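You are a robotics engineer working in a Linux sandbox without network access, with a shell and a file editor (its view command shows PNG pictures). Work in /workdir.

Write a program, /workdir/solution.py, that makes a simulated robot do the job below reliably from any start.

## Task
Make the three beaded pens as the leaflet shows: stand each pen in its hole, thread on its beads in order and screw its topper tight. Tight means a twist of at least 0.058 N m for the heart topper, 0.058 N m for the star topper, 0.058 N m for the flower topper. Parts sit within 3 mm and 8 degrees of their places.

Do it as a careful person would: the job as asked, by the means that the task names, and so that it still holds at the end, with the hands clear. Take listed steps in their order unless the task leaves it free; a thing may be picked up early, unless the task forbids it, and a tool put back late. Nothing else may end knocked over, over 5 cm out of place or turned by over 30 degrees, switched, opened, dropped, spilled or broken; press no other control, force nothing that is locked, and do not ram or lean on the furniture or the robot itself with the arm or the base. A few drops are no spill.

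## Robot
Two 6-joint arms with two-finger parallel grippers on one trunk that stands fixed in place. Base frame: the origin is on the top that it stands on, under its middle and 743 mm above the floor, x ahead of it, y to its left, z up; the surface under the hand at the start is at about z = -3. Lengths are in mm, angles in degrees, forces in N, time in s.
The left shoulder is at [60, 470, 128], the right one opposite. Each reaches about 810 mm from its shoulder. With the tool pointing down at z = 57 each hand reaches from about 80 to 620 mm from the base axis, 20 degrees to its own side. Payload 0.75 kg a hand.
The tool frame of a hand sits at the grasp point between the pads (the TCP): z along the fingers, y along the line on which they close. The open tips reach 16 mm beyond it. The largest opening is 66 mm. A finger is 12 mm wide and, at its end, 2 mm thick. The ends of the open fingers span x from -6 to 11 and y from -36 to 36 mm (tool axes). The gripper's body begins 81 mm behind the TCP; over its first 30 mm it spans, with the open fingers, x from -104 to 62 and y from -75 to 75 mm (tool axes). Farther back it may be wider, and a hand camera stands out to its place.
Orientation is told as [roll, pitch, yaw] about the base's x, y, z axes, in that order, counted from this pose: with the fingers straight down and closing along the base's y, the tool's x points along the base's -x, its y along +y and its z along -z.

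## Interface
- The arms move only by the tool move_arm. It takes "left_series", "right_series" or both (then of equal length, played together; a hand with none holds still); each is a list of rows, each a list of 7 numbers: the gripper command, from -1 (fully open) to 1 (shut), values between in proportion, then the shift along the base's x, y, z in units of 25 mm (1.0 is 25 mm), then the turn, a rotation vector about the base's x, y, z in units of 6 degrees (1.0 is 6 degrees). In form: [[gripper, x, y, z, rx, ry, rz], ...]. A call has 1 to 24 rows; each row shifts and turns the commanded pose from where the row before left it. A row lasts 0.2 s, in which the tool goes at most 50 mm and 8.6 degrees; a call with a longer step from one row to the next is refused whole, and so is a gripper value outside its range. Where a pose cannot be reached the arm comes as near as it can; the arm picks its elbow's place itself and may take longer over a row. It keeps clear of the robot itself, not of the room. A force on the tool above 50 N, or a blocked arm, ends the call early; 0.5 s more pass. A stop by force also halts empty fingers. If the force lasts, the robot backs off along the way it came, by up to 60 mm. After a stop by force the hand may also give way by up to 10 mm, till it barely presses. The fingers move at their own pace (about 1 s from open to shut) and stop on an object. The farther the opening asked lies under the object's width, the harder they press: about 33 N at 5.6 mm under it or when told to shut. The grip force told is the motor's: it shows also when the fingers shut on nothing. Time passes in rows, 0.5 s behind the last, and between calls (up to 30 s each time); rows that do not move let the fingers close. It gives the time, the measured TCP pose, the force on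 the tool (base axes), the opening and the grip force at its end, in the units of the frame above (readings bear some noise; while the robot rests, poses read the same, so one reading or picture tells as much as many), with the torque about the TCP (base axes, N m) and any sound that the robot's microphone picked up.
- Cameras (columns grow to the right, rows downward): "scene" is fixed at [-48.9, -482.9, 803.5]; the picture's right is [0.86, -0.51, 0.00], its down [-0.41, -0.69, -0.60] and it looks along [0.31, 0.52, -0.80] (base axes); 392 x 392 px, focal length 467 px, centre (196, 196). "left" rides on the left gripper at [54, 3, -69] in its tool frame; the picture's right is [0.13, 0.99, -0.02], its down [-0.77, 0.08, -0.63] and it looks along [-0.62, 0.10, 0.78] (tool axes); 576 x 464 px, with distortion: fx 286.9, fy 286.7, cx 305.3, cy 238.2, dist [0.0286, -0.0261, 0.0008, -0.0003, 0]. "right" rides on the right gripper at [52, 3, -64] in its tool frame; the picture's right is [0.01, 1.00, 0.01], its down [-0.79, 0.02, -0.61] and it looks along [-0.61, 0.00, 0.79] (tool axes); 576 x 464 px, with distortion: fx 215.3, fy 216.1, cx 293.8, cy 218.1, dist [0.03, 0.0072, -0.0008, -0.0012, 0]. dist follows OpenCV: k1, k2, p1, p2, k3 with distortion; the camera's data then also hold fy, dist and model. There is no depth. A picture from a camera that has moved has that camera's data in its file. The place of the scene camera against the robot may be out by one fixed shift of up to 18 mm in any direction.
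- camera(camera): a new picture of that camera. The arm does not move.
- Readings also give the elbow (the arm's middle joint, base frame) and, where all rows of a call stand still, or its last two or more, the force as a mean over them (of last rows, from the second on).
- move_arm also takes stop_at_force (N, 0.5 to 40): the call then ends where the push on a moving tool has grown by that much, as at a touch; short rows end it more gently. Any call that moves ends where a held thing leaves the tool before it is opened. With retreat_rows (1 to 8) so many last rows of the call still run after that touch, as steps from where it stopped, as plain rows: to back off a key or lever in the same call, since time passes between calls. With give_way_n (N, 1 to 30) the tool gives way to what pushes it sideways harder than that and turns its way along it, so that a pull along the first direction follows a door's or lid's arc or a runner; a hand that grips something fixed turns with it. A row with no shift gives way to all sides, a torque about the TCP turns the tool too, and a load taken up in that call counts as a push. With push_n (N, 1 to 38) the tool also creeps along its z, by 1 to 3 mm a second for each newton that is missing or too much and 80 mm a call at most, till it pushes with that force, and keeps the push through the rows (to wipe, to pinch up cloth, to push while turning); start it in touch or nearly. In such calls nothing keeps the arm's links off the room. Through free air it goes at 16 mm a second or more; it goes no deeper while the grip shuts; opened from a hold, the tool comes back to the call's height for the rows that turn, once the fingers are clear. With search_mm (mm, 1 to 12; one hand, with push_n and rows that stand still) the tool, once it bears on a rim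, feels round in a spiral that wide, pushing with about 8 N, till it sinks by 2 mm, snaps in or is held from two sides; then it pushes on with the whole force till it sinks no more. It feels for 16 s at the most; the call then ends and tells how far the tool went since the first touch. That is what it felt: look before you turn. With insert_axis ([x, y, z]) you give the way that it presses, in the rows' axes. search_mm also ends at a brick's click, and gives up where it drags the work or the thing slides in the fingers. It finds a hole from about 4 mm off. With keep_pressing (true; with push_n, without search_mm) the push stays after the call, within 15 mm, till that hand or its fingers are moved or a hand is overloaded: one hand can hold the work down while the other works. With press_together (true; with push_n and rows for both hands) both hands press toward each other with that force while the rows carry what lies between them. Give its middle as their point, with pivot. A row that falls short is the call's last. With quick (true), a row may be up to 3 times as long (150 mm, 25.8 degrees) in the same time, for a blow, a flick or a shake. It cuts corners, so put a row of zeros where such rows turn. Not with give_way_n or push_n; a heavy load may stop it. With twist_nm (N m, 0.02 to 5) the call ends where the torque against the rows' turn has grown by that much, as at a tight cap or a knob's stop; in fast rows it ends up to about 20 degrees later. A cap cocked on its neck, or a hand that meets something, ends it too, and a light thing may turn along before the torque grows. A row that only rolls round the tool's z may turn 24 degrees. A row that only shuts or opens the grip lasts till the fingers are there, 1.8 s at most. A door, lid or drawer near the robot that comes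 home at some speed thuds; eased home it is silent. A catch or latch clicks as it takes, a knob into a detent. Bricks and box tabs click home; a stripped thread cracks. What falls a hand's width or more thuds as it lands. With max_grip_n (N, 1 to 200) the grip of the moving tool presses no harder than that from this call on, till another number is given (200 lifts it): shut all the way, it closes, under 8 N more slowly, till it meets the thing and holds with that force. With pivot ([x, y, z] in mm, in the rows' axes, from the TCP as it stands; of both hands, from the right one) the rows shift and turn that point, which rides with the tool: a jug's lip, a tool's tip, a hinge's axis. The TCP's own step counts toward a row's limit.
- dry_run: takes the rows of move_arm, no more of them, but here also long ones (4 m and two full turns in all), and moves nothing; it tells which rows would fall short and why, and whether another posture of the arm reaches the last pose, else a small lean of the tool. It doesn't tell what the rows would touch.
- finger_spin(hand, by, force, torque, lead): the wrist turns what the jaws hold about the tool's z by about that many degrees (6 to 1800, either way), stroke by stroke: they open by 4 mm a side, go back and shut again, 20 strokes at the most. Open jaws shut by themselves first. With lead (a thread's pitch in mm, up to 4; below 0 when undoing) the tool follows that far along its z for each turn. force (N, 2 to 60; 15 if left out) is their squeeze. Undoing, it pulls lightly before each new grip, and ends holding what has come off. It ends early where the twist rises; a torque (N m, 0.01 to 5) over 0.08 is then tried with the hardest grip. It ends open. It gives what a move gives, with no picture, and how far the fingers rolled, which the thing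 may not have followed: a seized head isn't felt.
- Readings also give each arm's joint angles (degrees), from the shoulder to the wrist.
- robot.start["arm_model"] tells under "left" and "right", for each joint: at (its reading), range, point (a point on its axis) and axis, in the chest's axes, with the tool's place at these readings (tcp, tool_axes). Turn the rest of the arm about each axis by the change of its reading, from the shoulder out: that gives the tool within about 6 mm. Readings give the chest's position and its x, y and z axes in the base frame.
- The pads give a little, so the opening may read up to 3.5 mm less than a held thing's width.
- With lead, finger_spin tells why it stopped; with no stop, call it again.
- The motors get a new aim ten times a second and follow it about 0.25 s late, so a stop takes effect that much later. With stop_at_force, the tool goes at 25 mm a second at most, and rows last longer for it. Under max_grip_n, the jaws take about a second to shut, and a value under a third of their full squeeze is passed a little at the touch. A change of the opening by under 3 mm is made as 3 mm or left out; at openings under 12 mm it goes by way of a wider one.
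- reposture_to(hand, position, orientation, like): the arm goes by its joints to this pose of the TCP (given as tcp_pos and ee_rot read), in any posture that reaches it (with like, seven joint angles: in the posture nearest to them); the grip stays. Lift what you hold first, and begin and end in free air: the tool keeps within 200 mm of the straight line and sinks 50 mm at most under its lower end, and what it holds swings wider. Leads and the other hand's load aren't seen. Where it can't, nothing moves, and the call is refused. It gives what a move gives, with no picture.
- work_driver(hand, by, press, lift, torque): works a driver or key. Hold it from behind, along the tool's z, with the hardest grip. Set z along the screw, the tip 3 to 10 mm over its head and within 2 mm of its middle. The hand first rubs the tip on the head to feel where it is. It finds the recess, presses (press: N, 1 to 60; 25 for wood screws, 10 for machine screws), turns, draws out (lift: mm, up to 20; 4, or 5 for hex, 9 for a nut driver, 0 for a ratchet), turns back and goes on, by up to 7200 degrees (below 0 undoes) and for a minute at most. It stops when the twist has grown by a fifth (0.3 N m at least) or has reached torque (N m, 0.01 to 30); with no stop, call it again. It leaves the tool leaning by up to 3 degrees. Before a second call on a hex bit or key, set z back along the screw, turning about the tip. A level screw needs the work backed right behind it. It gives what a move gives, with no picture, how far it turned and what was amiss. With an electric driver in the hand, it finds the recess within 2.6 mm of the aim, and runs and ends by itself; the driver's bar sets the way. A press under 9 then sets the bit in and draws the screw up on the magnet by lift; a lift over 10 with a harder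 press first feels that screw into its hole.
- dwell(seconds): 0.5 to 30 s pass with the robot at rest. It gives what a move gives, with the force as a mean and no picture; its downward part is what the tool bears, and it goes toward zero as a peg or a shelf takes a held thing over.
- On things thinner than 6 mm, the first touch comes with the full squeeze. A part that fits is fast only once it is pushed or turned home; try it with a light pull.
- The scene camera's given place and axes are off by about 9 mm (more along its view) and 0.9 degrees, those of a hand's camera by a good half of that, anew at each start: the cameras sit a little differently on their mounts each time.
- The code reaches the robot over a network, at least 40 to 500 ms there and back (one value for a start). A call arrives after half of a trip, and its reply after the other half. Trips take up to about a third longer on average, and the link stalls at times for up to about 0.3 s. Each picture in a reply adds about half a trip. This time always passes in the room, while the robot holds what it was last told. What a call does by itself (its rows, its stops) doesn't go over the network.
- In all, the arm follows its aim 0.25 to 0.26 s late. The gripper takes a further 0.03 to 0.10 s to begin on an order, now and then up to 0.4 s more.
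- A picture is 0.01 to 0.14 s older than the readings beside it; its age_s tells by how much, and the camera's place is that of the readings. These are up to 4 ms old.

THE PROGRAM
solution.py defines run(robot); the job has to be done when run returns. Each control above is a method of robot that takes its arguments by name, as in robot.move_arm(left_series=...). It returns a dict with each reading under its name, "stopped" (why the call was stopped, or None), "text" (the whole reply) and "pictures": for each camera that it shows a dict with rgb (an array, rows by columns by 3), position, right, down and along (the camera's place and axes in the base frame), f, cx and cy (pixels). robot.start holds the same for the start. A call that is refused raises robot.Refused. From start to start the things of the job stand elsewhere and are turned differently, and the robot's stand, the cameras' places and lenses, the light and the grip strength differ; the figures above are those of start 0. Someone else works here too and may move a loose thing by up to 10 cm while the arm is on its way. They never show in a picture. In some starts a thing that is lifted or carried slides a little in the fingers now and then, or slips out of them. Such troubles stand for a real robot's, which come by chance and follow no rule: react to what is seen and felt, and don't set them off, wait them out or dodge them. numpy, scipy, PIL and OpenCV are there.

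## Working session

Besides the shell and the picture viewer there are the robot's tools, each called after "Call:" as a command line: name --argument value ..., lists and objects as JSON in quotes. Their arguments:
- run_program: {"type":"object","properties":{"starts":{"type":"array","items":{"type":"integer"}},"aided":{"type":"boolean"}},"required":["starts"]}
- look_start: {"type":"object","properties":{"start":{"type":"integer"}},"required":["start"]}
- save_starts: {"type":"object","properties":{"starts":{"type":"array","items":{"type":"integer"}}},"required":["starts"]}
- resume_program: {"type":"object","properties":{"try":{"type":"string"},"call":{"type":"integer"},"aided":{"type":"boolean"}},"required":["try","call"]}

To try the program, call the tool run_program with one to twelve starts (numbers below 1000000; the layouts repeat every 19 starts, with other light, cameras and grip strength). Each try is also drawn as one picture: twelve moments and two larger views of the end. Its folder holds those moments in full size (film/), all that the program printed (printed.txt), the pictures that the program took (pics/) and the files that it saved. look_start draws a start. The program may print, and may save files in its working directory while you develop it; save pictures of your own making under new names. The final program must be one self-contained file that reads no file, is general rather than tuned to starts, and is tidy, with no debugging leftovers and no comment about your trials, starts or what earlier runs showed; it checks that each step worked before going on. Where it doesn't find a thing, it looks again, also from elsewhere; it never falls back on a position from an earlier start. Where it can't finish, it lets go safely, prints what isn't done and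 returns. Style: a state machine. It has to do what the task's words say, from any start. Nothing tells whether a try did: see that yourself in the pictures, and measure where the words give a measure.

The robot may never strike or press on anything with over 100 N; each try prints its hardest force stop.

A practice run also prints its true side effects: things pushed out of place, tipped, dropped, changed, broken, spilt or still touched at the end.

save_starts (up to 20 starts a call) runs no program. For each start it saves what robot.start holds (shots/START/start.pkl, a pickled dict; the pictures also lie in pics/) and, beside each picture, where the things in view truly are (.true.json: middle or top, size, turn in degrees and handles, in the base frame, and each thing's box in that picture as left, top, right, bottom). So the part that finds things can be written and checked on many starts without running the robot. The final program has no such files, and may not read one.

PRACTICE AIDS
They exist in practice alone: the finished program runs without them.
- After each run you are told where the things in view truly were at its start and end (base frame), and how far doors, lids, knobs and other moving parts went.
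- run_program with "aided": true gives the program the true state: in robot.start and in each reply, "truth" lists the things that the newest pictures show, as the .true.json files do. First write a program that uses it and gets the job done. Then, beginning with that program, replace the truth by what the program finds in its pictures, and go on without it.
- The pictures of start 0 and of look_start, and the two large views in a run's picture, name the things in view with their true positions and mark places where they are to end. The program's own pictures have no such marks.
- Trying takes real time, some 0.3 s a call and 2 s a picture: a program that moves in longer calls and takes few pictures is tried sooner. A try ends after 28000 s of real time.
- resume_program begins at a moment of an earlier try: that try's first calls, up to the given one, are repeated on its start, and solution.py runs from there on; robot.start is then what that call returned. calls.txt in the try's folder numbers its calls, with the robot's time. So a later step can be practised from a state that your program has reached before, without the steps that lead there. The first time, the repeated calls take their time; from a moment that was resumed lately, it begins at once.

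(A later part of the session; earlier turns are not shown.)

```bash
cd /workdir && cat src/70_plan.py src/75_hands.py
```

```text
# --------------------------------------------------------------------------- choosing grasps

HOVER = 38.0        # height from which a hand comes down on a part, and to which it lifts it
BACK_OFF = 42.0     # how far a hand draws back along its fingers from a standing pen
BARREL_OPENING = 27.0


def drawn_back(tools, by=BACK_OFF):
    return tools @ pose(place=-by * EZ)


class Grasp(NamedTuple):
    arm: Arm
    frame: np.ndarray       # the part's frame
    hold: np.ndarray        # the same in the tool frame
    width: float
    opening: float
    cost: float

    @property
    def tool(self):
        return self.frame @ inverse(self.hold)


class Planner:
    """Chooses arms and poses."""

    def __init__(self, scene):
        self.scene = scene

    def pinches(self, hold, opening):
        """Tool poses for a hold, raised a little where the fingertips would touch the surface, with their costs."""
        closings = np.r_[hold.closings, -hold.closings]
        down, pitches = unit(across(-EZ, closings)), np.arange(-56, 57, 7) * DEG
        axes = (np.stack([np.cross(closings, down), closings, down], -1)[:, None] @ about(1, pitches)).reshape(-1, 3, 3)
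        tools = pose(axes, hold.point - axes @ PINCH)
        tips = moved_balls(tools, tip_balls(opening))
        lift = np.maximum(np.max(self.scene.kit.floor(tips[..., :3]) + 1.8 + tips[..., 3] - tips[..., 2], -1), 0)
        costs = (np.tile(hold.costs, 2)[:, None] + 0.5 * pitches ** 2).ravel() + 0.2 * lift
        return shifted(tools, lift[:, None] * EZ)[lift < hold.leeway], costs[lift < hold.leeway]

    def grasps(self, arm, part, failed=()):
        """The ways in which an arm can take a part, one for each way that it then sits in the fingers."""
        ground, room, found = self.scene.ground(), self.scene.room([part], ground=False), []
        for hold, (slack, price) in itertools.product(part.holds(), ((16, 0), (8, 0.8))):
            tools, costs = self.pinches(hold, hold.width + slack)
            q, above = arm.solve(tools), arm.solve(shifted(tools, HOVER * EZ))
            costs = costs + price + 0.6 * np.maximum(arm.strain(q), arm.strain(above))
            costs += sum(2 * np.exp(-(norm(tools[:, :3, 1:3].reshape(-1, 6) - tool[:3, 1:3].ravel()) / 0.4) ** 2)
                         + np.abs(tools[:, :3, 1] @ tool[:3, 1]) ** 8 for tool in failed)
            some = np.flatnonzero(np.isfinite(costs) & (np.abs(q - above).max(-1) < 0.8))
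            balls = arm_balls(arm, q[some], hand_balls(hold.width + slack))
            clear = ground.clearance(balls + [0, 0, 0, 0.15] * balls[..., 3:]) > 1
            some, balls = some[clear], balls[clear]
            closing = moved_balls(tools[some], np.concatenate([tip_balls(hold.width + gap) for gap in range(-2, slack, 4)]))
            gaps = np.min([room.clearance(each) for each in (balls, balls + [0, 0, HOVER / 2, 0], closing)], 0)
            for tool, cost in zip(tools[some], costs[some] + crowding(gaps, 0.3, 6)):
                found += [Grasp(arm, frame, inverse(tool) @ frame, hold.width, hold.width + slack, cost)
                          for frame in part.ways_up() if np.isfinite(cost)]
        found.sort(key=lambda grasp: -grasp.cost)
        return list({tuple(np.round(np.r_[grasp.hold[:3, 2] * 9, grasp.hold[:3, 3] / 8])): grasp for grasp in found}.values())

    def placing(self, part, seat, grasps):
        """Of one arm's grasps the best one to fit a part, the tool's pose as it meets the seat, and the cost."""
        if not grasps:
            return None, None, np.inf
        arm = grasps[0].arm
        frames = pose(about(2, np.arange(0, 360, 10) * DEG), seat.at(seat.MOUTH) - EZ * part.ENTRY * part.scale)
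        tools = (frames @ inverse(np.array([grasp.hold for grasp in grasps]))[:, None]).reshape(-1, 4, 4)
        deep = shifted(tools, -part.PUSHED * EZ)
        q = np.array([arm.solve(poses) for poses in (shifted(tools, 25 * EZ), deep, drawn_back(deep))])
        costs = np.repeat([grasp.cost for grasp in grasps], len(frames)) + arm.strain(q).max(0)
        sight = elevation(tools[:, :3, :3] @ (arm.eye[:3, 3] - PINCH))
        costs += np.interp(sight / DEG, [-90, 5, 35, 60, 90], [2.5, 0, 0, 0.65, 3.5])
        room, own = self.scene.room([part, seat]), Room(balls=self.scene.part_balls([part]))

        def hindrance(some):
            hand = hand_balls(max(grasps[k // len(frames)].width for k in some) + RELEASE)
            balls = arm_balls(arm, q[:, some], hand)
            return (crowding(room.clearance(balls).min(0), 2, 12) + np.where(own.clearance(balls).min(0) < 2, np.inf, 0)
                    + np.where(np.ptp(q[:, some], axis=0).max(-1) > 0.8, np.inf, 0))

        best, cost = cheapest(costs, hindrance)
        return (None, None, cost) if best is None else (grasps[best // len(frames)], tools[best], cost)

    def direct(self, part, seat, failed=()):
        """The best grasp that takes a part straight to its seat, or None, and its cost."""
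        choices = [self.placing(part, seat, self.grasps(arm, part, failed)) for arm in self.scene.arms]
        return min(choices, key=lambda choice: choice[2])[::2]

    def resting_places(self, part, toward):
        """Sets of frames, each turned round one spot, in which a part can be set down; the handiest spots first."""
        kit, room = self.scene.kit, self.scene.room([part], ground=False)
        spots = np.array(list(itertools.product(range(110, 480, 15), range(-390, 391, 15), [0.0])))
        spots[:, 2] = kit.floor(spots)
        level = np.all(kit.floor(spots[:, None] + 28 * ring(8)) == spots[:, 2:], 1) & (spots[:, 2] < kit.top)
        costs = (np.abs(norm(spots - toward.links.shoulder) - 370) + 0.15 * norm(spots - part.middle)
                 + 3 * np.maximum(70 - room.free(spots), 0) + np.where(level, 0, np.inf))
        frames = part.set_on(about(2, np.arange(0, 360, 30) * DEG) @ part.laid_flat(), np.zeros(3))
        while np.isfinite(costs.min()):
            spot = spots[costs.argmin()]
            balls = part.balls(shifted(frames, spot))
            free = (room.clearance(balls) > 8) & np.all(kit.floor(balls[..., :3]) == spot[2], -1)
            costs[norm(spots - spot) < (60 if free.any() else 1)] = np.inf
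            if free.any():
                yield shifted(frames[free], spot)

    def setting_down(self, part, grasps, frame):
        """Of one arm's grasps the best one to set a part down in a frame, and its cost."""
        arm, room, ground = grasps[0].arm, self.scene.room([part], ground=False), self.scene.ground()
        tools = frame @ inverse(np.array([grasp.hold for grasp in grasps]))
        q = arm.solve(np.array([tools, shifted(tools, HOVER * EZ)]))

        def hindrance(some):
            balls = arm_balls(arm, q[0, some], hand_balls(grasps[0].width + RELEASE))
            return crowding(room.clearance(balls), 1, 8) + 3 * crowding(ground.clearance(balls), -14, 0)

        best, cost = cheapest(np.array([grasp.cost for grasp in grasps]) + 0.6 * arm.strain(q).max(0), hindrance)
        return (None if best is None else grasps[best]), cost

    def detour(self, part, seat, grasps_by_arm):
        """A grasp, and a frame in which to set a part down so that it can then be taken straight to its seat."""
        lying, best = part.frame, (None, None, np.inf)
        places = self.resting_places(part, self.scene.nearest_first(seat.middle)[0])
        try:
            for tried, frames in enumerate(list(itertools.islice(places, 8))):
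                for frame, grasps in itertools.product(frames, filter(None, grasps_by_arm)):
                    grasp, cost = self.setting_down(part, grasps, frame)
                    if cost < best[2]:
                        part.frame = frame
                        cost += min(self.direct(part, seat)[1], 50)
                        best = min(best, (grasp, frame, cost), key=lambda way: way[2])
                if best[2] < 6 + 2 * tried:
                    break
        finally:
            part.frame = lying
        return best[:2]

    @staticmethod
    def over(arm, topper):
        """The posture in which an arm holds a topper's faces from above with most wrist roll ahead, or None."""
        point = topper.at(topper.MIDDLE)
        square = topper.frame[:3, :3] @ about(2, [0, np.pi]) @ TOOL_DOWN
        hinge = np.cross(EZ, unit(across(arm.links.shoulder - point, EZ)))
        for tilt in np.arange(0, 8, 0.5) * DEG:
            axes = turn(hinge * tilt) @ square
            q = arm.solve(pose(axes, point - axes[..., 2] * PINCH[2]))
            q = q[q[:, 2] > arm.links.crank + 14 * DEG]
            if len(q):
                return q[np.argmin(q[:, 5] * arm.links.signs[5])]
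        return None

    def turners(self, topper):
        """The arms that can turn a topper, the nearest first."""
        return [arm for arm in self.scene.nearest_first(topper.middle) if self.over(arm, topper) is not None]

    def screwing(self, pen, topper):
        """The arm that is to turn a topper, and the pose in which the other holds the pen's barrel."""
        headings, pitches, rolls, heights, depths = np.array(list(itertools.product(
            np.arange(0, 360, 4) * DEG, np.arange(54, 97, 7) * DEG, (0, np.pi), (20, 28), (3, 0)))).T
        axes = tool_axes(headings, pitches) @ about(2, rolls)
        tools = pose(axes, pen.at(Hole.DEPTH + heights[:, None]) - axes @ PINCH + axes[..., 2] * depths[:, None])
        for turner in self.turners(topper):
            holder = self.scene.other(turner)
            swept = arm_balls(turner, self.over(turner, topper) + np.outer(np.arange(0, 360, 30) * DEG, ROLL), hand_balls(46))
            room = self.scene.room([pen], [swept[swept[..., 3] > 8] + [0, 0, 0, 8]])
            q = holder.solve(np.array([tools, drawn_back(tools)]))
            costs = 0.6 * holder.strain(q).max(0) - 0.1 * depths + np.where(np.ptp(q, axis=0).max(-1) < 0.6, 0, np.inf)
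            best, _ = cheapest(costs, lambda some: crowding(
                room.clearance(arm_balls(holder, q[:, some], hand_balls(BARREL_OPENING))).min(0), -1.5, 10), 3000)
            if best is not None:
                return turner, tools[best]
        raise Setback(f"the hands find no room to tighten the {topper}")


# --------------------------------------------------------------------------- handling parts

USUAL_FRICTION = 8.0    # N that a rising hand reads with nothing to lift


def checked_from_above(scene, arm, part):
    """Refits a part to the picture of the hand that is about to grip it; it must not have moved."""
    view = scene.look(arm).amended(balls=scene.part_balls([part]))
    outline = part.outline(part.frame, view, [part.body])
    if view.sees(outline.points[outline.seen]).mean() > 0.4:
        def slid(values):
            return shifted(turned(part.frame, about(2, values[2]), part.middle), [*values[:2], 0])

        fit = Fit([view], lambda values, view: part.outline(slid(values), view), [0.7, 0.7, 0.04], (5, 3, 1.5))
        frame = slid(fit.values)
        if norm(fit.values[:2]) > 3 or fit.share * part.match(frame, [view]) < 0.12 and part.traced(frame, view) < 0.65:
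            raise Setback(f"the {part} is no longer where it was")
        part.frame = frame


def trial_lift(arm, tool):
    """Raises the hand a little over a pose and tells with what force it then pulls, friction included."""
    arm.slide(shifted(tool, 14 * EZ), 4)
    return -arm.read("force")[2]


def rock(scene, arm, part, tool, hinge):
    """Tilts the hand to and fro about what it holds, as far as there is room, with a light pull."""
    room, hand = scene.room([part]), hand_balls(arm.opening)
    for most in (28, -28, 0):
        tilts = turn(np.outer(np.linspace(most, 0, 5) * DEG, hinge))
        tools = shifted(turned(tool, tilts, apply(tool, PINCH)), 4 * EZ)
        fine = np.isfinite(arm.solve(tools)[:, 0]) & (room.clearance(moved_balls(tools, hand[hand[:, 2] < -10])) > 3)
        arm.slide(tools[fine.argmax() if fine.any() else -1], 20)


def work_free(scene, arm, part, tool, idle_pull):
    """Lifts a part a little, after rocking it loose if it is caught. Tells whether it came without that."""
    side = unit(across(tool[:3, 1], EZ))
    for rocked, hinge in enumerate([np.cross(side, EZ), side] * 2):
        if trial_lift(arm, tool) < idle_pull + 6 and arm.miss(tool) > 7:
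            return not rocked
        rock(scene, arm, part, tool, hinge)
    arm.slide(tool, 4)
    raise Setback(f"the {part} does not come free")


def pick_up(scene, part, grasp):
    """Takes a part and lifts it. Tells whether it can be trusted to sit in the fingers as planned."""
    arm = grasp.arm
    scene.park(scene.other(arm))
    arm.open(grasp.opening)
    scene.go(arm, arm.solve(shifted(grasp.tool, HOVER * EZ)))
    before = part.frame
    checked_from_above(scene, arm, part)
    frame = part.frame @ inverse(before) @ grasp.frame
    tool = shifted(grasp.tool, part.middle - part.at(part.MIDDLE, before))
    arm.way_out = HOVER * EZ
    arm.slide(shifted(tool, 14 * EZ))
    idle_pull = max(trial_lift(arm, shifted(tool, 14 * EZ)), USUAL_FRICTION)
    arm.settle(tool, 1.1)
    if arm.miss(tool) > 3:
        raise Setback(f"the fingers do not get down to the {part}")
    if not arm.shut_on(grasp.width, part.GRIP):
        raise Setback(f"the fingers have missed the {part}")
    hold, arm.held_width = inverse(arm.tool) @ frame, arm.opening
    pinched = apply(hold @ inverse(grasp.hold), PINCH)
    as_planned = work_free(scene, arm, part, tool, idle_pull)
    arm.load, arm.hold, arm.way_out = part, part.squared(shifted(hold, -EY * pinched[1])), None
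    arm.slide(shifted(grasp.tool, HOVER * EZ))
    arm.check_load()
    return as_planned


def put_down(scene, arm, frame):
    tool = frame @ inverse(arm.hold)
    tool = shifted(tool, EZ * max(0.5 - scene.ground().clearance(moved_balls(tool, hand_balls(arm.opening))), 0))
    scene.go(arm, arm.solve(shifted(tool, HOVER * EZ)))
    arm.way_out = HOVER * EZ
    arm.slide(tool, 4)
    arm.check_load()
    arm.load.frame, arm.load = frame, None
    arm.withdraw()


def present_grasp(arm):
    return Grasp(arm, arm.tool @ arm.hold, arm.hold, arm.opening, arm.opening, 0.0)


class Fitting:
    """Brings the part in one hand onto its seat while the other hand's camera looks on."""

    START, GATE = 14.0, 2.5     # heights over the seat at which the part is lined up and at which its aim is checked

    def __init__(self, scene, arm, seat):
        self.scene, self.arm, self.part, self.seat, self.watcher = scene, arm, arm.load, seat, None
        self.first_hold, self.bias = arm.hold, np.zeros(3)

    def run(self, tool):
        arm, part = self.arm, self.part
        self.scene.park(self.scene.other(arm))
        self.scene.go(arm, arm.solve(shifted(tool, 20 * EZ)))
        self.place_watcher(tool)
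        self.gauge()
        arm.way_out = (part.PUSHED + self.START) * EZ
        biases = itertools.cycle(np.r_[[np.zeros(3)], 1.2 * ring(3)])
        for _ in range(7):
            arm.slide(self.lined_up(-self.START, True))
            arm.settle(self.lined_up(-self.GATE))
            if self.gauge()[1] > 1.1 or self.slant() > part.SLANT:
                continue
            arm.slide(self.lined_up(part.PUSHED), 2)
            depth, aside = self.gauge()
            if depth > part.ENOUGH and aside < part.PLAY:
                return arm.slide(arm.tool)
            arm.slide(shifted(arm.tool, (max(depth, 0) + self.START) * EZ))
            self.bias = next(biases)
        raise Setback(f"the {part} does not go onto its seat")

    def place_watcher(self, tool):
        arm, part, seat = self.arm, self.part, self.seat
        entry = part.at(part.ENTRY, arm.tool @ arm.hold)
        own_side = unit(across(apply(arm.tool, arm.eye[:3, 3]) - entry, EZ))
        deep = shifted(tool, -part.PUSHED * EZ)
        swept = arm_balls(arm, arm.solve(np.array([deep, drawn_back(deep)])), hand_balls(arm.opening + RELEASE))
        self.watcher = self.scene.turn_to(
            [self.scene.other(arm)], entry + np.outer(part.WATCHED, EZ),
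            lambda toward: rising(part.WATCHED_FROM)(toward) + 8 * (unit(across(toward, EZ)) @ own_side) ** 4,
            without=[seat], more=swept + [0, 0, 0, 8])

    def doubt(self, frames):
        """What speaks against frames of the part: it seldom slides far, and never into a pad."""
        slip = (inverse(self.arm.tool) @ frames @ inverse(self.first_hold) @ [*PINCH, 1])[..., :3] - PINCH
        return 0.008 * norm(slip) + 0.1 * np.maximum(np.abs(slip[..., 1]) - 1, 0)

    def sight_part(self):
        """Refits the part to new pictures from both hands, which are returned in agreement with each other."""
        arm, part = self.arm, self.part
        arm.check_load()
        views = [self.scene.look(each) for each in (arm, self.watcher) if each]
        part.frame = arm.tool @ self.first_hold
        frame, score = part.refound(views, part.SPREAD / 4, arm.tool @ slipped(self.first_hold), self.doubt)
        if score < part.STAYED:
            raise Setback(f"the {part} is not to be seen in the fingers")
        if norm(part.at(part.ENTRY, frame) - part.at(part.ENTRY)) > 1.5:
            part.frame, self.first_hold = frame, inverse(arm.tool) @ frame

        def outline(values, view):
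            return part.outline(part.nudged(part.frame, values), view).shifted(values[6:] * (view.arm is not arm))

        values = Fit(views, outline, [*part.SPREAD / 5, 0.4, 0.4, 0.4], (4, 2.5, 1.5)).values
        part.frame = part.nudged(part.frame, values)
        arm.hold = inverse(arm.tool) @ part.frame
        return [view.amended(-values[6:] * (view.arm is not arm)) for view in views]

    def gauge(self):
        """Refits part and seat to new pictures. Returns how deep the part is on the seat and how far off its line."""
        part, seat = self.part, self.seat
        views = self.sight_part()
        seat.track([view.amended(balls=[part.balls(), *self.scene.part_balls([seat, *seat.beads])]) for view in views])
        entry = part.at(part.ENTRY) - seat.at(seat.MOUTH) - self.bias
        return -entry @ seat.axis, norm(across(entry, seat.axis))

    def slant(self):
        return angle_between(self.arm.tool[:3, :3] @ self.arm.hold[:3, 2], self.seat.axis)

    def lined_up(self, depth, upright=False):
        """The tool's pose with the part at a depth on the seat's line, turned along that line if upright."""
        part, seat = self.part, self.seat
        axes = (self.arm.tool @ self.arm.hold)[:3, :3]
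        if upright and self.slant() > 15 * DEG:
            raise Setback(f"the {part} has turned in the fingers")
        if upright and self.slant() > part.SLANT / 3:
            axes = swing(axes[:, 2], seat.axis) @ axes
        entry = seat.at(seat.MOUTH) + self.bias - depth * seat.axis
        return pose(axes, entry - axes[:, 2] * part.ENTRY * part.scale) @ inverse(self.arm.hold)


def slipped(hold):
    """The ways in which a part may sit after it has slid between the pads."""
    x, z, angles = np.array(list(itertools.product(np.arange(-6, 7, 3), np.arange(-6, 7, 3), np.arange(-24, 25, 4)))).T
    return pose(about(1, angles * DEG), PINCH + np.c_[x, 0 * x, z]) @ shifted(hold, -PINCH)


class Turning:
    """One hand over a topper, turning it by its faces."""

    OPENING, STROKE = 44.0, np.pi
    TIGHT = 0.1             # N m over the wrist's own friction: well above what is asked
    CLUTCH = (17, 25, 200)  # the holding hand's grips in N, tried in turn; the barrel slips in them before the thread suffers

    def __init__(self, scene, arm, topper):
        self.arm, self.topper, self.sign = arm, topper, arm.links.signs[5]
        arm.open(self.OPENING)
        scene.go(arm, arm.eased(self.posture(), 0.8 * HOVER * EZ))
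        checked_from_above(scene, arm, topper)
        self.q = self.posture()
        arm.way_out = 0.8 * HOVER * EZ
        arm.settle(arm.forward(self.q))
        if arm.miss(arm.forward(self.q)) > 3:
            raise Setback(f"the fingers do not get down round the {topper}")

    def posture(self):
        q = Planner.over(self.arm, self.topper)
        if q is None:
            raise Setback(f"the {self.arm.side} arm cannot reach over the {self.topper}")
        return q

    def room_ahead(self):
        """How far the wrist can still roll clockwise."""
        return self.arm.links.high[5] - 5 * DEG - self.sign * (self.q - self.arm.offsets)[5]

    def roll(self, angle, press=0.0):
        """Rolls the wrist clockwise, leaning on the topper as if to push it down by press, and tells the twist."""
        arm = self.arm
        lean = np.nan_to_num(arm.solve(arm.forward(self.q) @ pose(place=press * EZ), 0) - self.q)
        shares = np.linspace(0, 1, int(abs(angle) / (8 * DEG)) + 2)
        arm.follow(self.q + lean + np.outer(shares, self.sign * angle * ROLL))
        self.q = self.q + self.sign * angle * ROLL
        return arm.twist

    def grip(self):
        if not self.arm.shut_on(2 * self.topper.LYING * self.topper.scale):
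            raise Setback(f"the fingers have missed the {self.topper}")

    def regrip(self):
        self.arm.open(self.OPENING)
        self.roll(-self.STROKE)
        self.grip()

    def tighten(self, holder, pen):
        """Turns stroke by stroke till the twist shows that the topper is tight."""
        if self.room_ahead() < self.STROKE:
            self.grip()
            self.roll(self.room_ahead(), 1.0)
            self.arm.open(self.OPENING)
            self.roll(-self.STROKE)
        friction = np.mean([self.roll(self.STROKE / 10) for _ in range(10)])
        twists = []
        for force, strokes in zip(self.CLUTCH, (15, 3, 3)):
            if not holder.shut_on(2 * pen.RADIUS * pen.scale, force):
                raise Setback(f"the fingers have lost the {pen}")
            for _ in range(strokes):
                self.regrip()
                for _ in range(5):
                    twists.append(self.roll(self.STROKE / 5, 1.0) - friction)
                    if len(twists) > 3 and np.median(twists[-4:]) > self.TIGHT:
                        return np.median(twists[-4:])
        raise Setback(f"the {self.topper} does not get tight")

    def face(self, front):
        """Turns the topper, and its pen with it, till its faces look to the front."""
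        angle = off_front(self.arm.tool[:3, 1], front)
        if abs(self.q[5] - self.arm.offsets[5] + self.sign * angle) > self.arm.links.high[5] - 5 * DEG:
            angle -= np.copysign(np.pi, angle)
        self.roll(angle)


def off_front(normal, front):
    """The least clockwise turn, seen from above, that lays a face's normal along the line of front."""
    return (np.arctan2(np.cross(front, normal)[2], front @ normal) + np.pi / 2) % np.pi - np.pi / 2
```

```bash
cd /workdir && cat tools/ed.py && cat exp/dbg.py && cat tools/pr.sh tools/L && ls runs | tail -12 && ls runs/032_start53 runs/032_start53/dump | head -80
```

```text
def sub(p,old,new,count=1):
    p='/workdir/src/'+p if '/' not in p else p
    s=open(p).read(); assert old in s,(p,old); open(p,'w').write(s.replace(old,new,count))
def between(p,a,b,new):
    p='/workdir/src/'+p if '/' not in p else p
    s=open(p).read(); i=s.index(a); j=s.index(b,i) if b else len(s); open(p,'w').write(s[:i]+new+s[j:])

# ======================= development only
import json,resource,pickle,time,os,sys,traceback,builtins
np.set_printoptions(suppress=True,linewidth=200,precision=1)
G=globals()
class D: maps={}; n=0; t=0; truth=[]; pics={}; d=None; job=None; f=None; robot=None; cpu=0
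def log(*a): builtins.print('%4d %6.0f'%(D.n,D.t),*a,file=D.f,flush=True)
def print(*a):
    D.f.write("\n"*("tight" in a[0]))
    log('PRINT',*a)
    if 'done' in a[0]: builtins.print(a[0][:150])
class Tap:
    def __init__(s,r): s.r=r; s.start=r.start; s.Refused=r.Refused; s.take(r.start)
    def take(s,rep):
        D.t=rep.get('t',D.t)
        if rep.get('truth'): D.truth=rep['truth']
        for t in rep.get('truth') or []:
            if t['name']=='pen stand':
                D.stand=t; c=np.r_[t['centre'],t['yaw']]
                if norm(c-getattr(D,'sc',c))>1.9: log('  STAND',c-D.sc); D.sc=c
                D.sc=getattr(D,'sc',c)
        for h,p in (rep.get('pictures') or {}).items():
            p['rgb']=np.ascontiguousarray(p['rgb'],np.uint8); D.pics[hash(p['rgb'][::37,::41].tobytes())]=os.path.abspath('pics/%03d_%s.png'%(D.n,h))
    def __getattr__(s,n):
        def f(**kw):
            rep=getattr(s.r,n)(**kw); D.n+=1; s.take(rep)
            ex={k:v for k,v in rep.items() if k[:4] not in('left','righ','ches','t','text','pict','trut','scen') and k!='stops so far' and v}
            if ex: log('  reply',n,ex)
            return rep
        return f
class Pk(pickle.Pickler):
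    def persistent_id(s,o):
        if isinstance(o,type) and G.get(o.__name__) is o and o.__module__==Job.__module__: return ('g',o.__name__)
        if isinstance(o,Tap): return ('robot',0)
        if isinstance(o,cv2.SIFT): return ('sift',0)
        if isinstance(o,np.ndarray) and o.ndim==3 and o.dtype==np.uint8: return ('pic',D.pics.get(hash(o[::37,::41].tobytes())))
        if isinstance(o,np.ndarray) and o.shape==(464,576): return ('none',0)
        if isinstance(o,Calibration) and D.job.build: return ('none',0)
class Un(pickle.Unpickler):
    def persistent_load(s,p):
        k,v=p
        if k=='pic':
            if not v: return None
            r=os.path.dirname(os.path.dirname(v))
            if r not in D.maps:
                C=[int(l.split()[0]) for l in open(r+'/calls.txt') if 'camera' in l]; P=sorted((p for p in os.listdir(r+'/pics') if p.endswith('png') and int(p.split('_')[0])),key=lambda p:int(p.split('_')[0]))
                D.maps[r]=dict(zip(C[::-1],P[::-1]))
            im=cv2.imread(r+'/pics/'+D.maps[r].get(int(os.path.basename(v).split('_')[0]),'x'))
            if im is None: return None
            im=im[:,:,::-1].copy(); D.pics[hash(im[::37,::41].tobytes())]=v; return im
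        return G[v] if k=='g' else D.robot if k=='robot' else None
def _ss(a,d):
    a.__dict__.update(d); a.palette=np.r_[a.palette,np.array(list(PAINTS.values()),np.float32)[len(a.palette):]]
Arm.__setstate__=_ss; Scene.last_eyes=[]; Scene.shunned_eyes=[]
def dump(name,o):
    os.makedirs('dump',exist_ok=True)
    with open('dump/%04d_%s.pkl'%(D.n,name),'wb') as f: Pk(f).dump(o)
def load(f): return Un(open(f,'rb')).load()
def vs(part,frame=None):
    frame=part.frame if frame is None else frame
    if frame is None or isinstance(part,Hole): return ''
    c=part.at({'Pen':71.15,'Bead':0}.get(type(part).__name__,16.5 if part.colour=='red' else 17.9),frame)
    o='%s tilt %.0f'%(c,angle_between(frame[:3,2],EZ)/DEG)
    T=[t for t in D.truth if t['name']==str(part)]
    if T and D.d is not None:
        t=min(T,key=lambda t:norm(t['centre']+D.d-c)); o+=' | err %s tilt %s'%(c-t['centre']-D.d,t['tilt'])
    return o
def wrap(owner,name,after=None,before=None):
    f=G[name] if owner is None else getattr(owner,name)
    def g(*a,**k):
        if before: before(*a,**k)
        r=f(*a,**k)
        if after: after(r,*a,**k)
        return r
    G.__setitem__(name,g) if owner is None else setattr(owner,name,g)
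def instrument():
    for st in State:
        if st is State.DONE: continue
        def mk(st,f):
            def g(job):
                if job.scene and D.d is None and hasattr(D,'stand'):
                    k=job.scene.kit; t=D.stand; D.d=k.frame[:3,3]-[*t['centre'][:2],(t['centre'][2]+21*k.scale+sum(t['foot_top_z'])+42*k.scale)/3]
                if st.name not in('SURVEY','CHOOSE'):
                    dump('S_'+st.name,(job,D.d)); log(st.name,job.part or '','cpu %.0f mem %d'%(time.process_time(),resource.getrusage(0).ru_maxrss/1e3))
                try: return f(job)
                except Setback: raise
                except Exception: log(traceback.format_exc()); raise
            return g
        setattr(Job,st.name.lower(),mk(st,getattr(Job,st.name.lower())))
    def refound(r,part,views,spread,guesses=None,doubt=None):
        dump('refound_%s'%str(part).replace(' ','_'),(part,views,spread,guesses,r)); log('    refound',part,'%.2f'%r[1],vs(part,r[0]))
    wrap(Part,'refound',refound)
    wrap(None,'checked_from_above',lambda r,sc,a,p:log('  above',vs(p)))
    wrap(None,'pick_up',lambda r,sc,p,g:log('  held',g.arm.opening,'exp %.1f'%g.width),lambda sc,p,g:log('  grasp',g.arm.side,'cost %.1f'%g.cost,'z',g.tool[:3,2],'y',g.tool[:3,1],'open %.0f'%g.opening,vs(p)))
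    wrap(None,'trial_lift',lambda r,a,t:log('  lift %.1f by %.1f'%(r,a.miss(t))))
    wrap(Fitting,'gauge',lambda r,f:log('  gauge depth %.1f aside %.1f slant %.1f'%(*r,f.slant()/DEG),f.watcher and f.watcher.side,vs(f.part)))
    wrap(Arm,'follow',lambda r,a,path:(D.jf.write(json.dumps([D.n,a.side,len(path),a.way_out is not None]+[np.round(np.degrees(x),3).tolist() for x in(path[0],path[-1],np.zeros(6),a.heading*DEG,a.joints)])+'\n'),D.jf.flush()))
    wrap(Arm,'settle',lambda r,a,g,*k:log('  settled',a.tool[:3,3]-g[:3,3]))
    wrap(Arm,'shut_on',lambda r,a,w,*k:r or log('  shut',a.opening,'exp %.1f'%w))
    wrap(Turning,'roll',lambda r,t,ang,press=0:ang>0 and (D.f.write(' %d'%round(100*r))),None)
    wrap(Turning,'regrip',lambda r,t:D.f.write(' |'))
def run(robot):
    D.f=open('log.txt','w'); D.jf=open('joints.txt','w'); instrument()
    if RESUME:
        D.n=int(os.path.basename(RESUME)[:4]); D.robot=Tap(robot); D.job,D.d=load(RESUME)
        if 'left_tcp_pos' in robot.start: D.job.body.reading=robot.start
        D.job.run(State[RESUME.split('_S_')[1][:-4]])
    else:
        D.robot=Tap(robot); D.job=Job(D.robot); D.job.run()
#!/bin/bash
# compact list of setbacks of a run
for d in /workdir/runs/$1_start*; do echo "== $(basename $d) $(grep -o 'cpu.*' $d/log.txt | tail -1)"; grep -a -E "PRINT|reply|Traceback" $d/log.txt | sed -E 's/^.* ([0-9]+) +[0-9]+ +(PRINT|reply)/\1/; s/^ *([0-9]+) +[0-9]+ +(PRINT|reply)/\1/; s/ the / /g' | cut -c1-${2:-110} | awk '{n=$1;$1="";if(!($0 in c)){o[++k]=$0;f[$0]=n};c[$0]++}END{for(i=1;i<=k;i++)print f[o[i]] o[i] (c[o[i]]>1?" x" c[o[i]]:"")}'; done
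#!/bin/bash
awk -v a=$2 -v b=$3 '$1>=a && $1<=b' /workdir/runs/$1/log.txt | sed 's/  */ /g; s/ cpu.*//' | cut -d' ' -f1,2,4- | cut -c1-150
030_start41
031_start41
032_start46
032_start47
032_start48
032_start49
032_start50
032_start51
032_start52
032_start53
032_start56
032_start60
runs/032_start53:
calls.txt
dump
film
film.png
joints.txt
log.txt
pics
printed.txt
solution.py

runs/032_start53/dump:
0064_S_INVENTORY.pkl
0064_S_LOCATE.pkl
0064_S_READ.pkl
0068_S_TAKE.pkl
0068_refound_purple_pen.pkl
0079_S_FIT.pkl
0085_refound_purple_pen.pkl
0085_refound_stand.pkl
0093_refound_purple_pen.pkl
0093_refound_stand.pkl
0096_refound_purple_pen.pkl
0096_refound_stand.pkl
0099_S_CHECK.pkl
0104_S_LOCATE.pkl
0104_refound_purple_pen.pkl
0104_refound_stand.pkl
0108_S_TAKE.pkl
0108_refound_teal_pen.pkl
0121_S_FIT.pkl
0127_refound_stand.pkl
0127_refound_teal_pen.pkl
0133_refound_stand.pkl
0133_refound_teal_pen.pkl
0136_refound_stand.pkl
0136_refound_teal_pen.pkl
0141_refound_stand.pkl
0141_refound_teal_pen.pkl
0144_refound_stand.pkl
0144_refound_teal_pen.pkl
0147_S_CHECK.pkl
0152_S_LOCATE.pkl
0152_refound_stand.pkl
0152_refound_teal_pen.pkl
0157_S_TAKE.pkl
0157_refound_pink_pen.pkl
0170_S_FIT.pkl
0175_refound_pink_pen.pkl
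0175_refound_stand.pkl
0179_refound_pink_pen.pkl
0179_refound_stand.pkl
0182_refound_pink_pen.pkl
0182_refound_stand.pkl
0185_S_CHECK.pkl
0191_S_LOCATE.pkl
0191_refound_pink_pen.pkl
0191_refound_stand.pkl
0196_S_TAKE.pkl
0196_refound_yellow_bead.pkl
0207_S_FIT.pkl
0212_refound_purple_pen.pkl
0212_refound_yellow_bead.pkl
0216_refound_purple_pen.pkl
0216_refound_yellow_bead.pkl
0219_refound_purple_pen.pkl
0219_refound_yellow_bead.pkl
0222_S_CHECK.pkl
0227_S_LOCATE.pkl
0227_refound_purple_pen.pkl
0227_refound_stand.pkl
0227_refound_yellow_bead.pkl
0232_S_TAKE.pkl
0232_refound_blue_bead.pkl
0246_S_FIT.pkl
0251_refound_blue_bead.pkl
0251_refound_teal_pen.pkl
0257_refound_blue_bead.pkl
0257_refound_teal_pen.pkl
0260_refound_blue_bead.pkl
```

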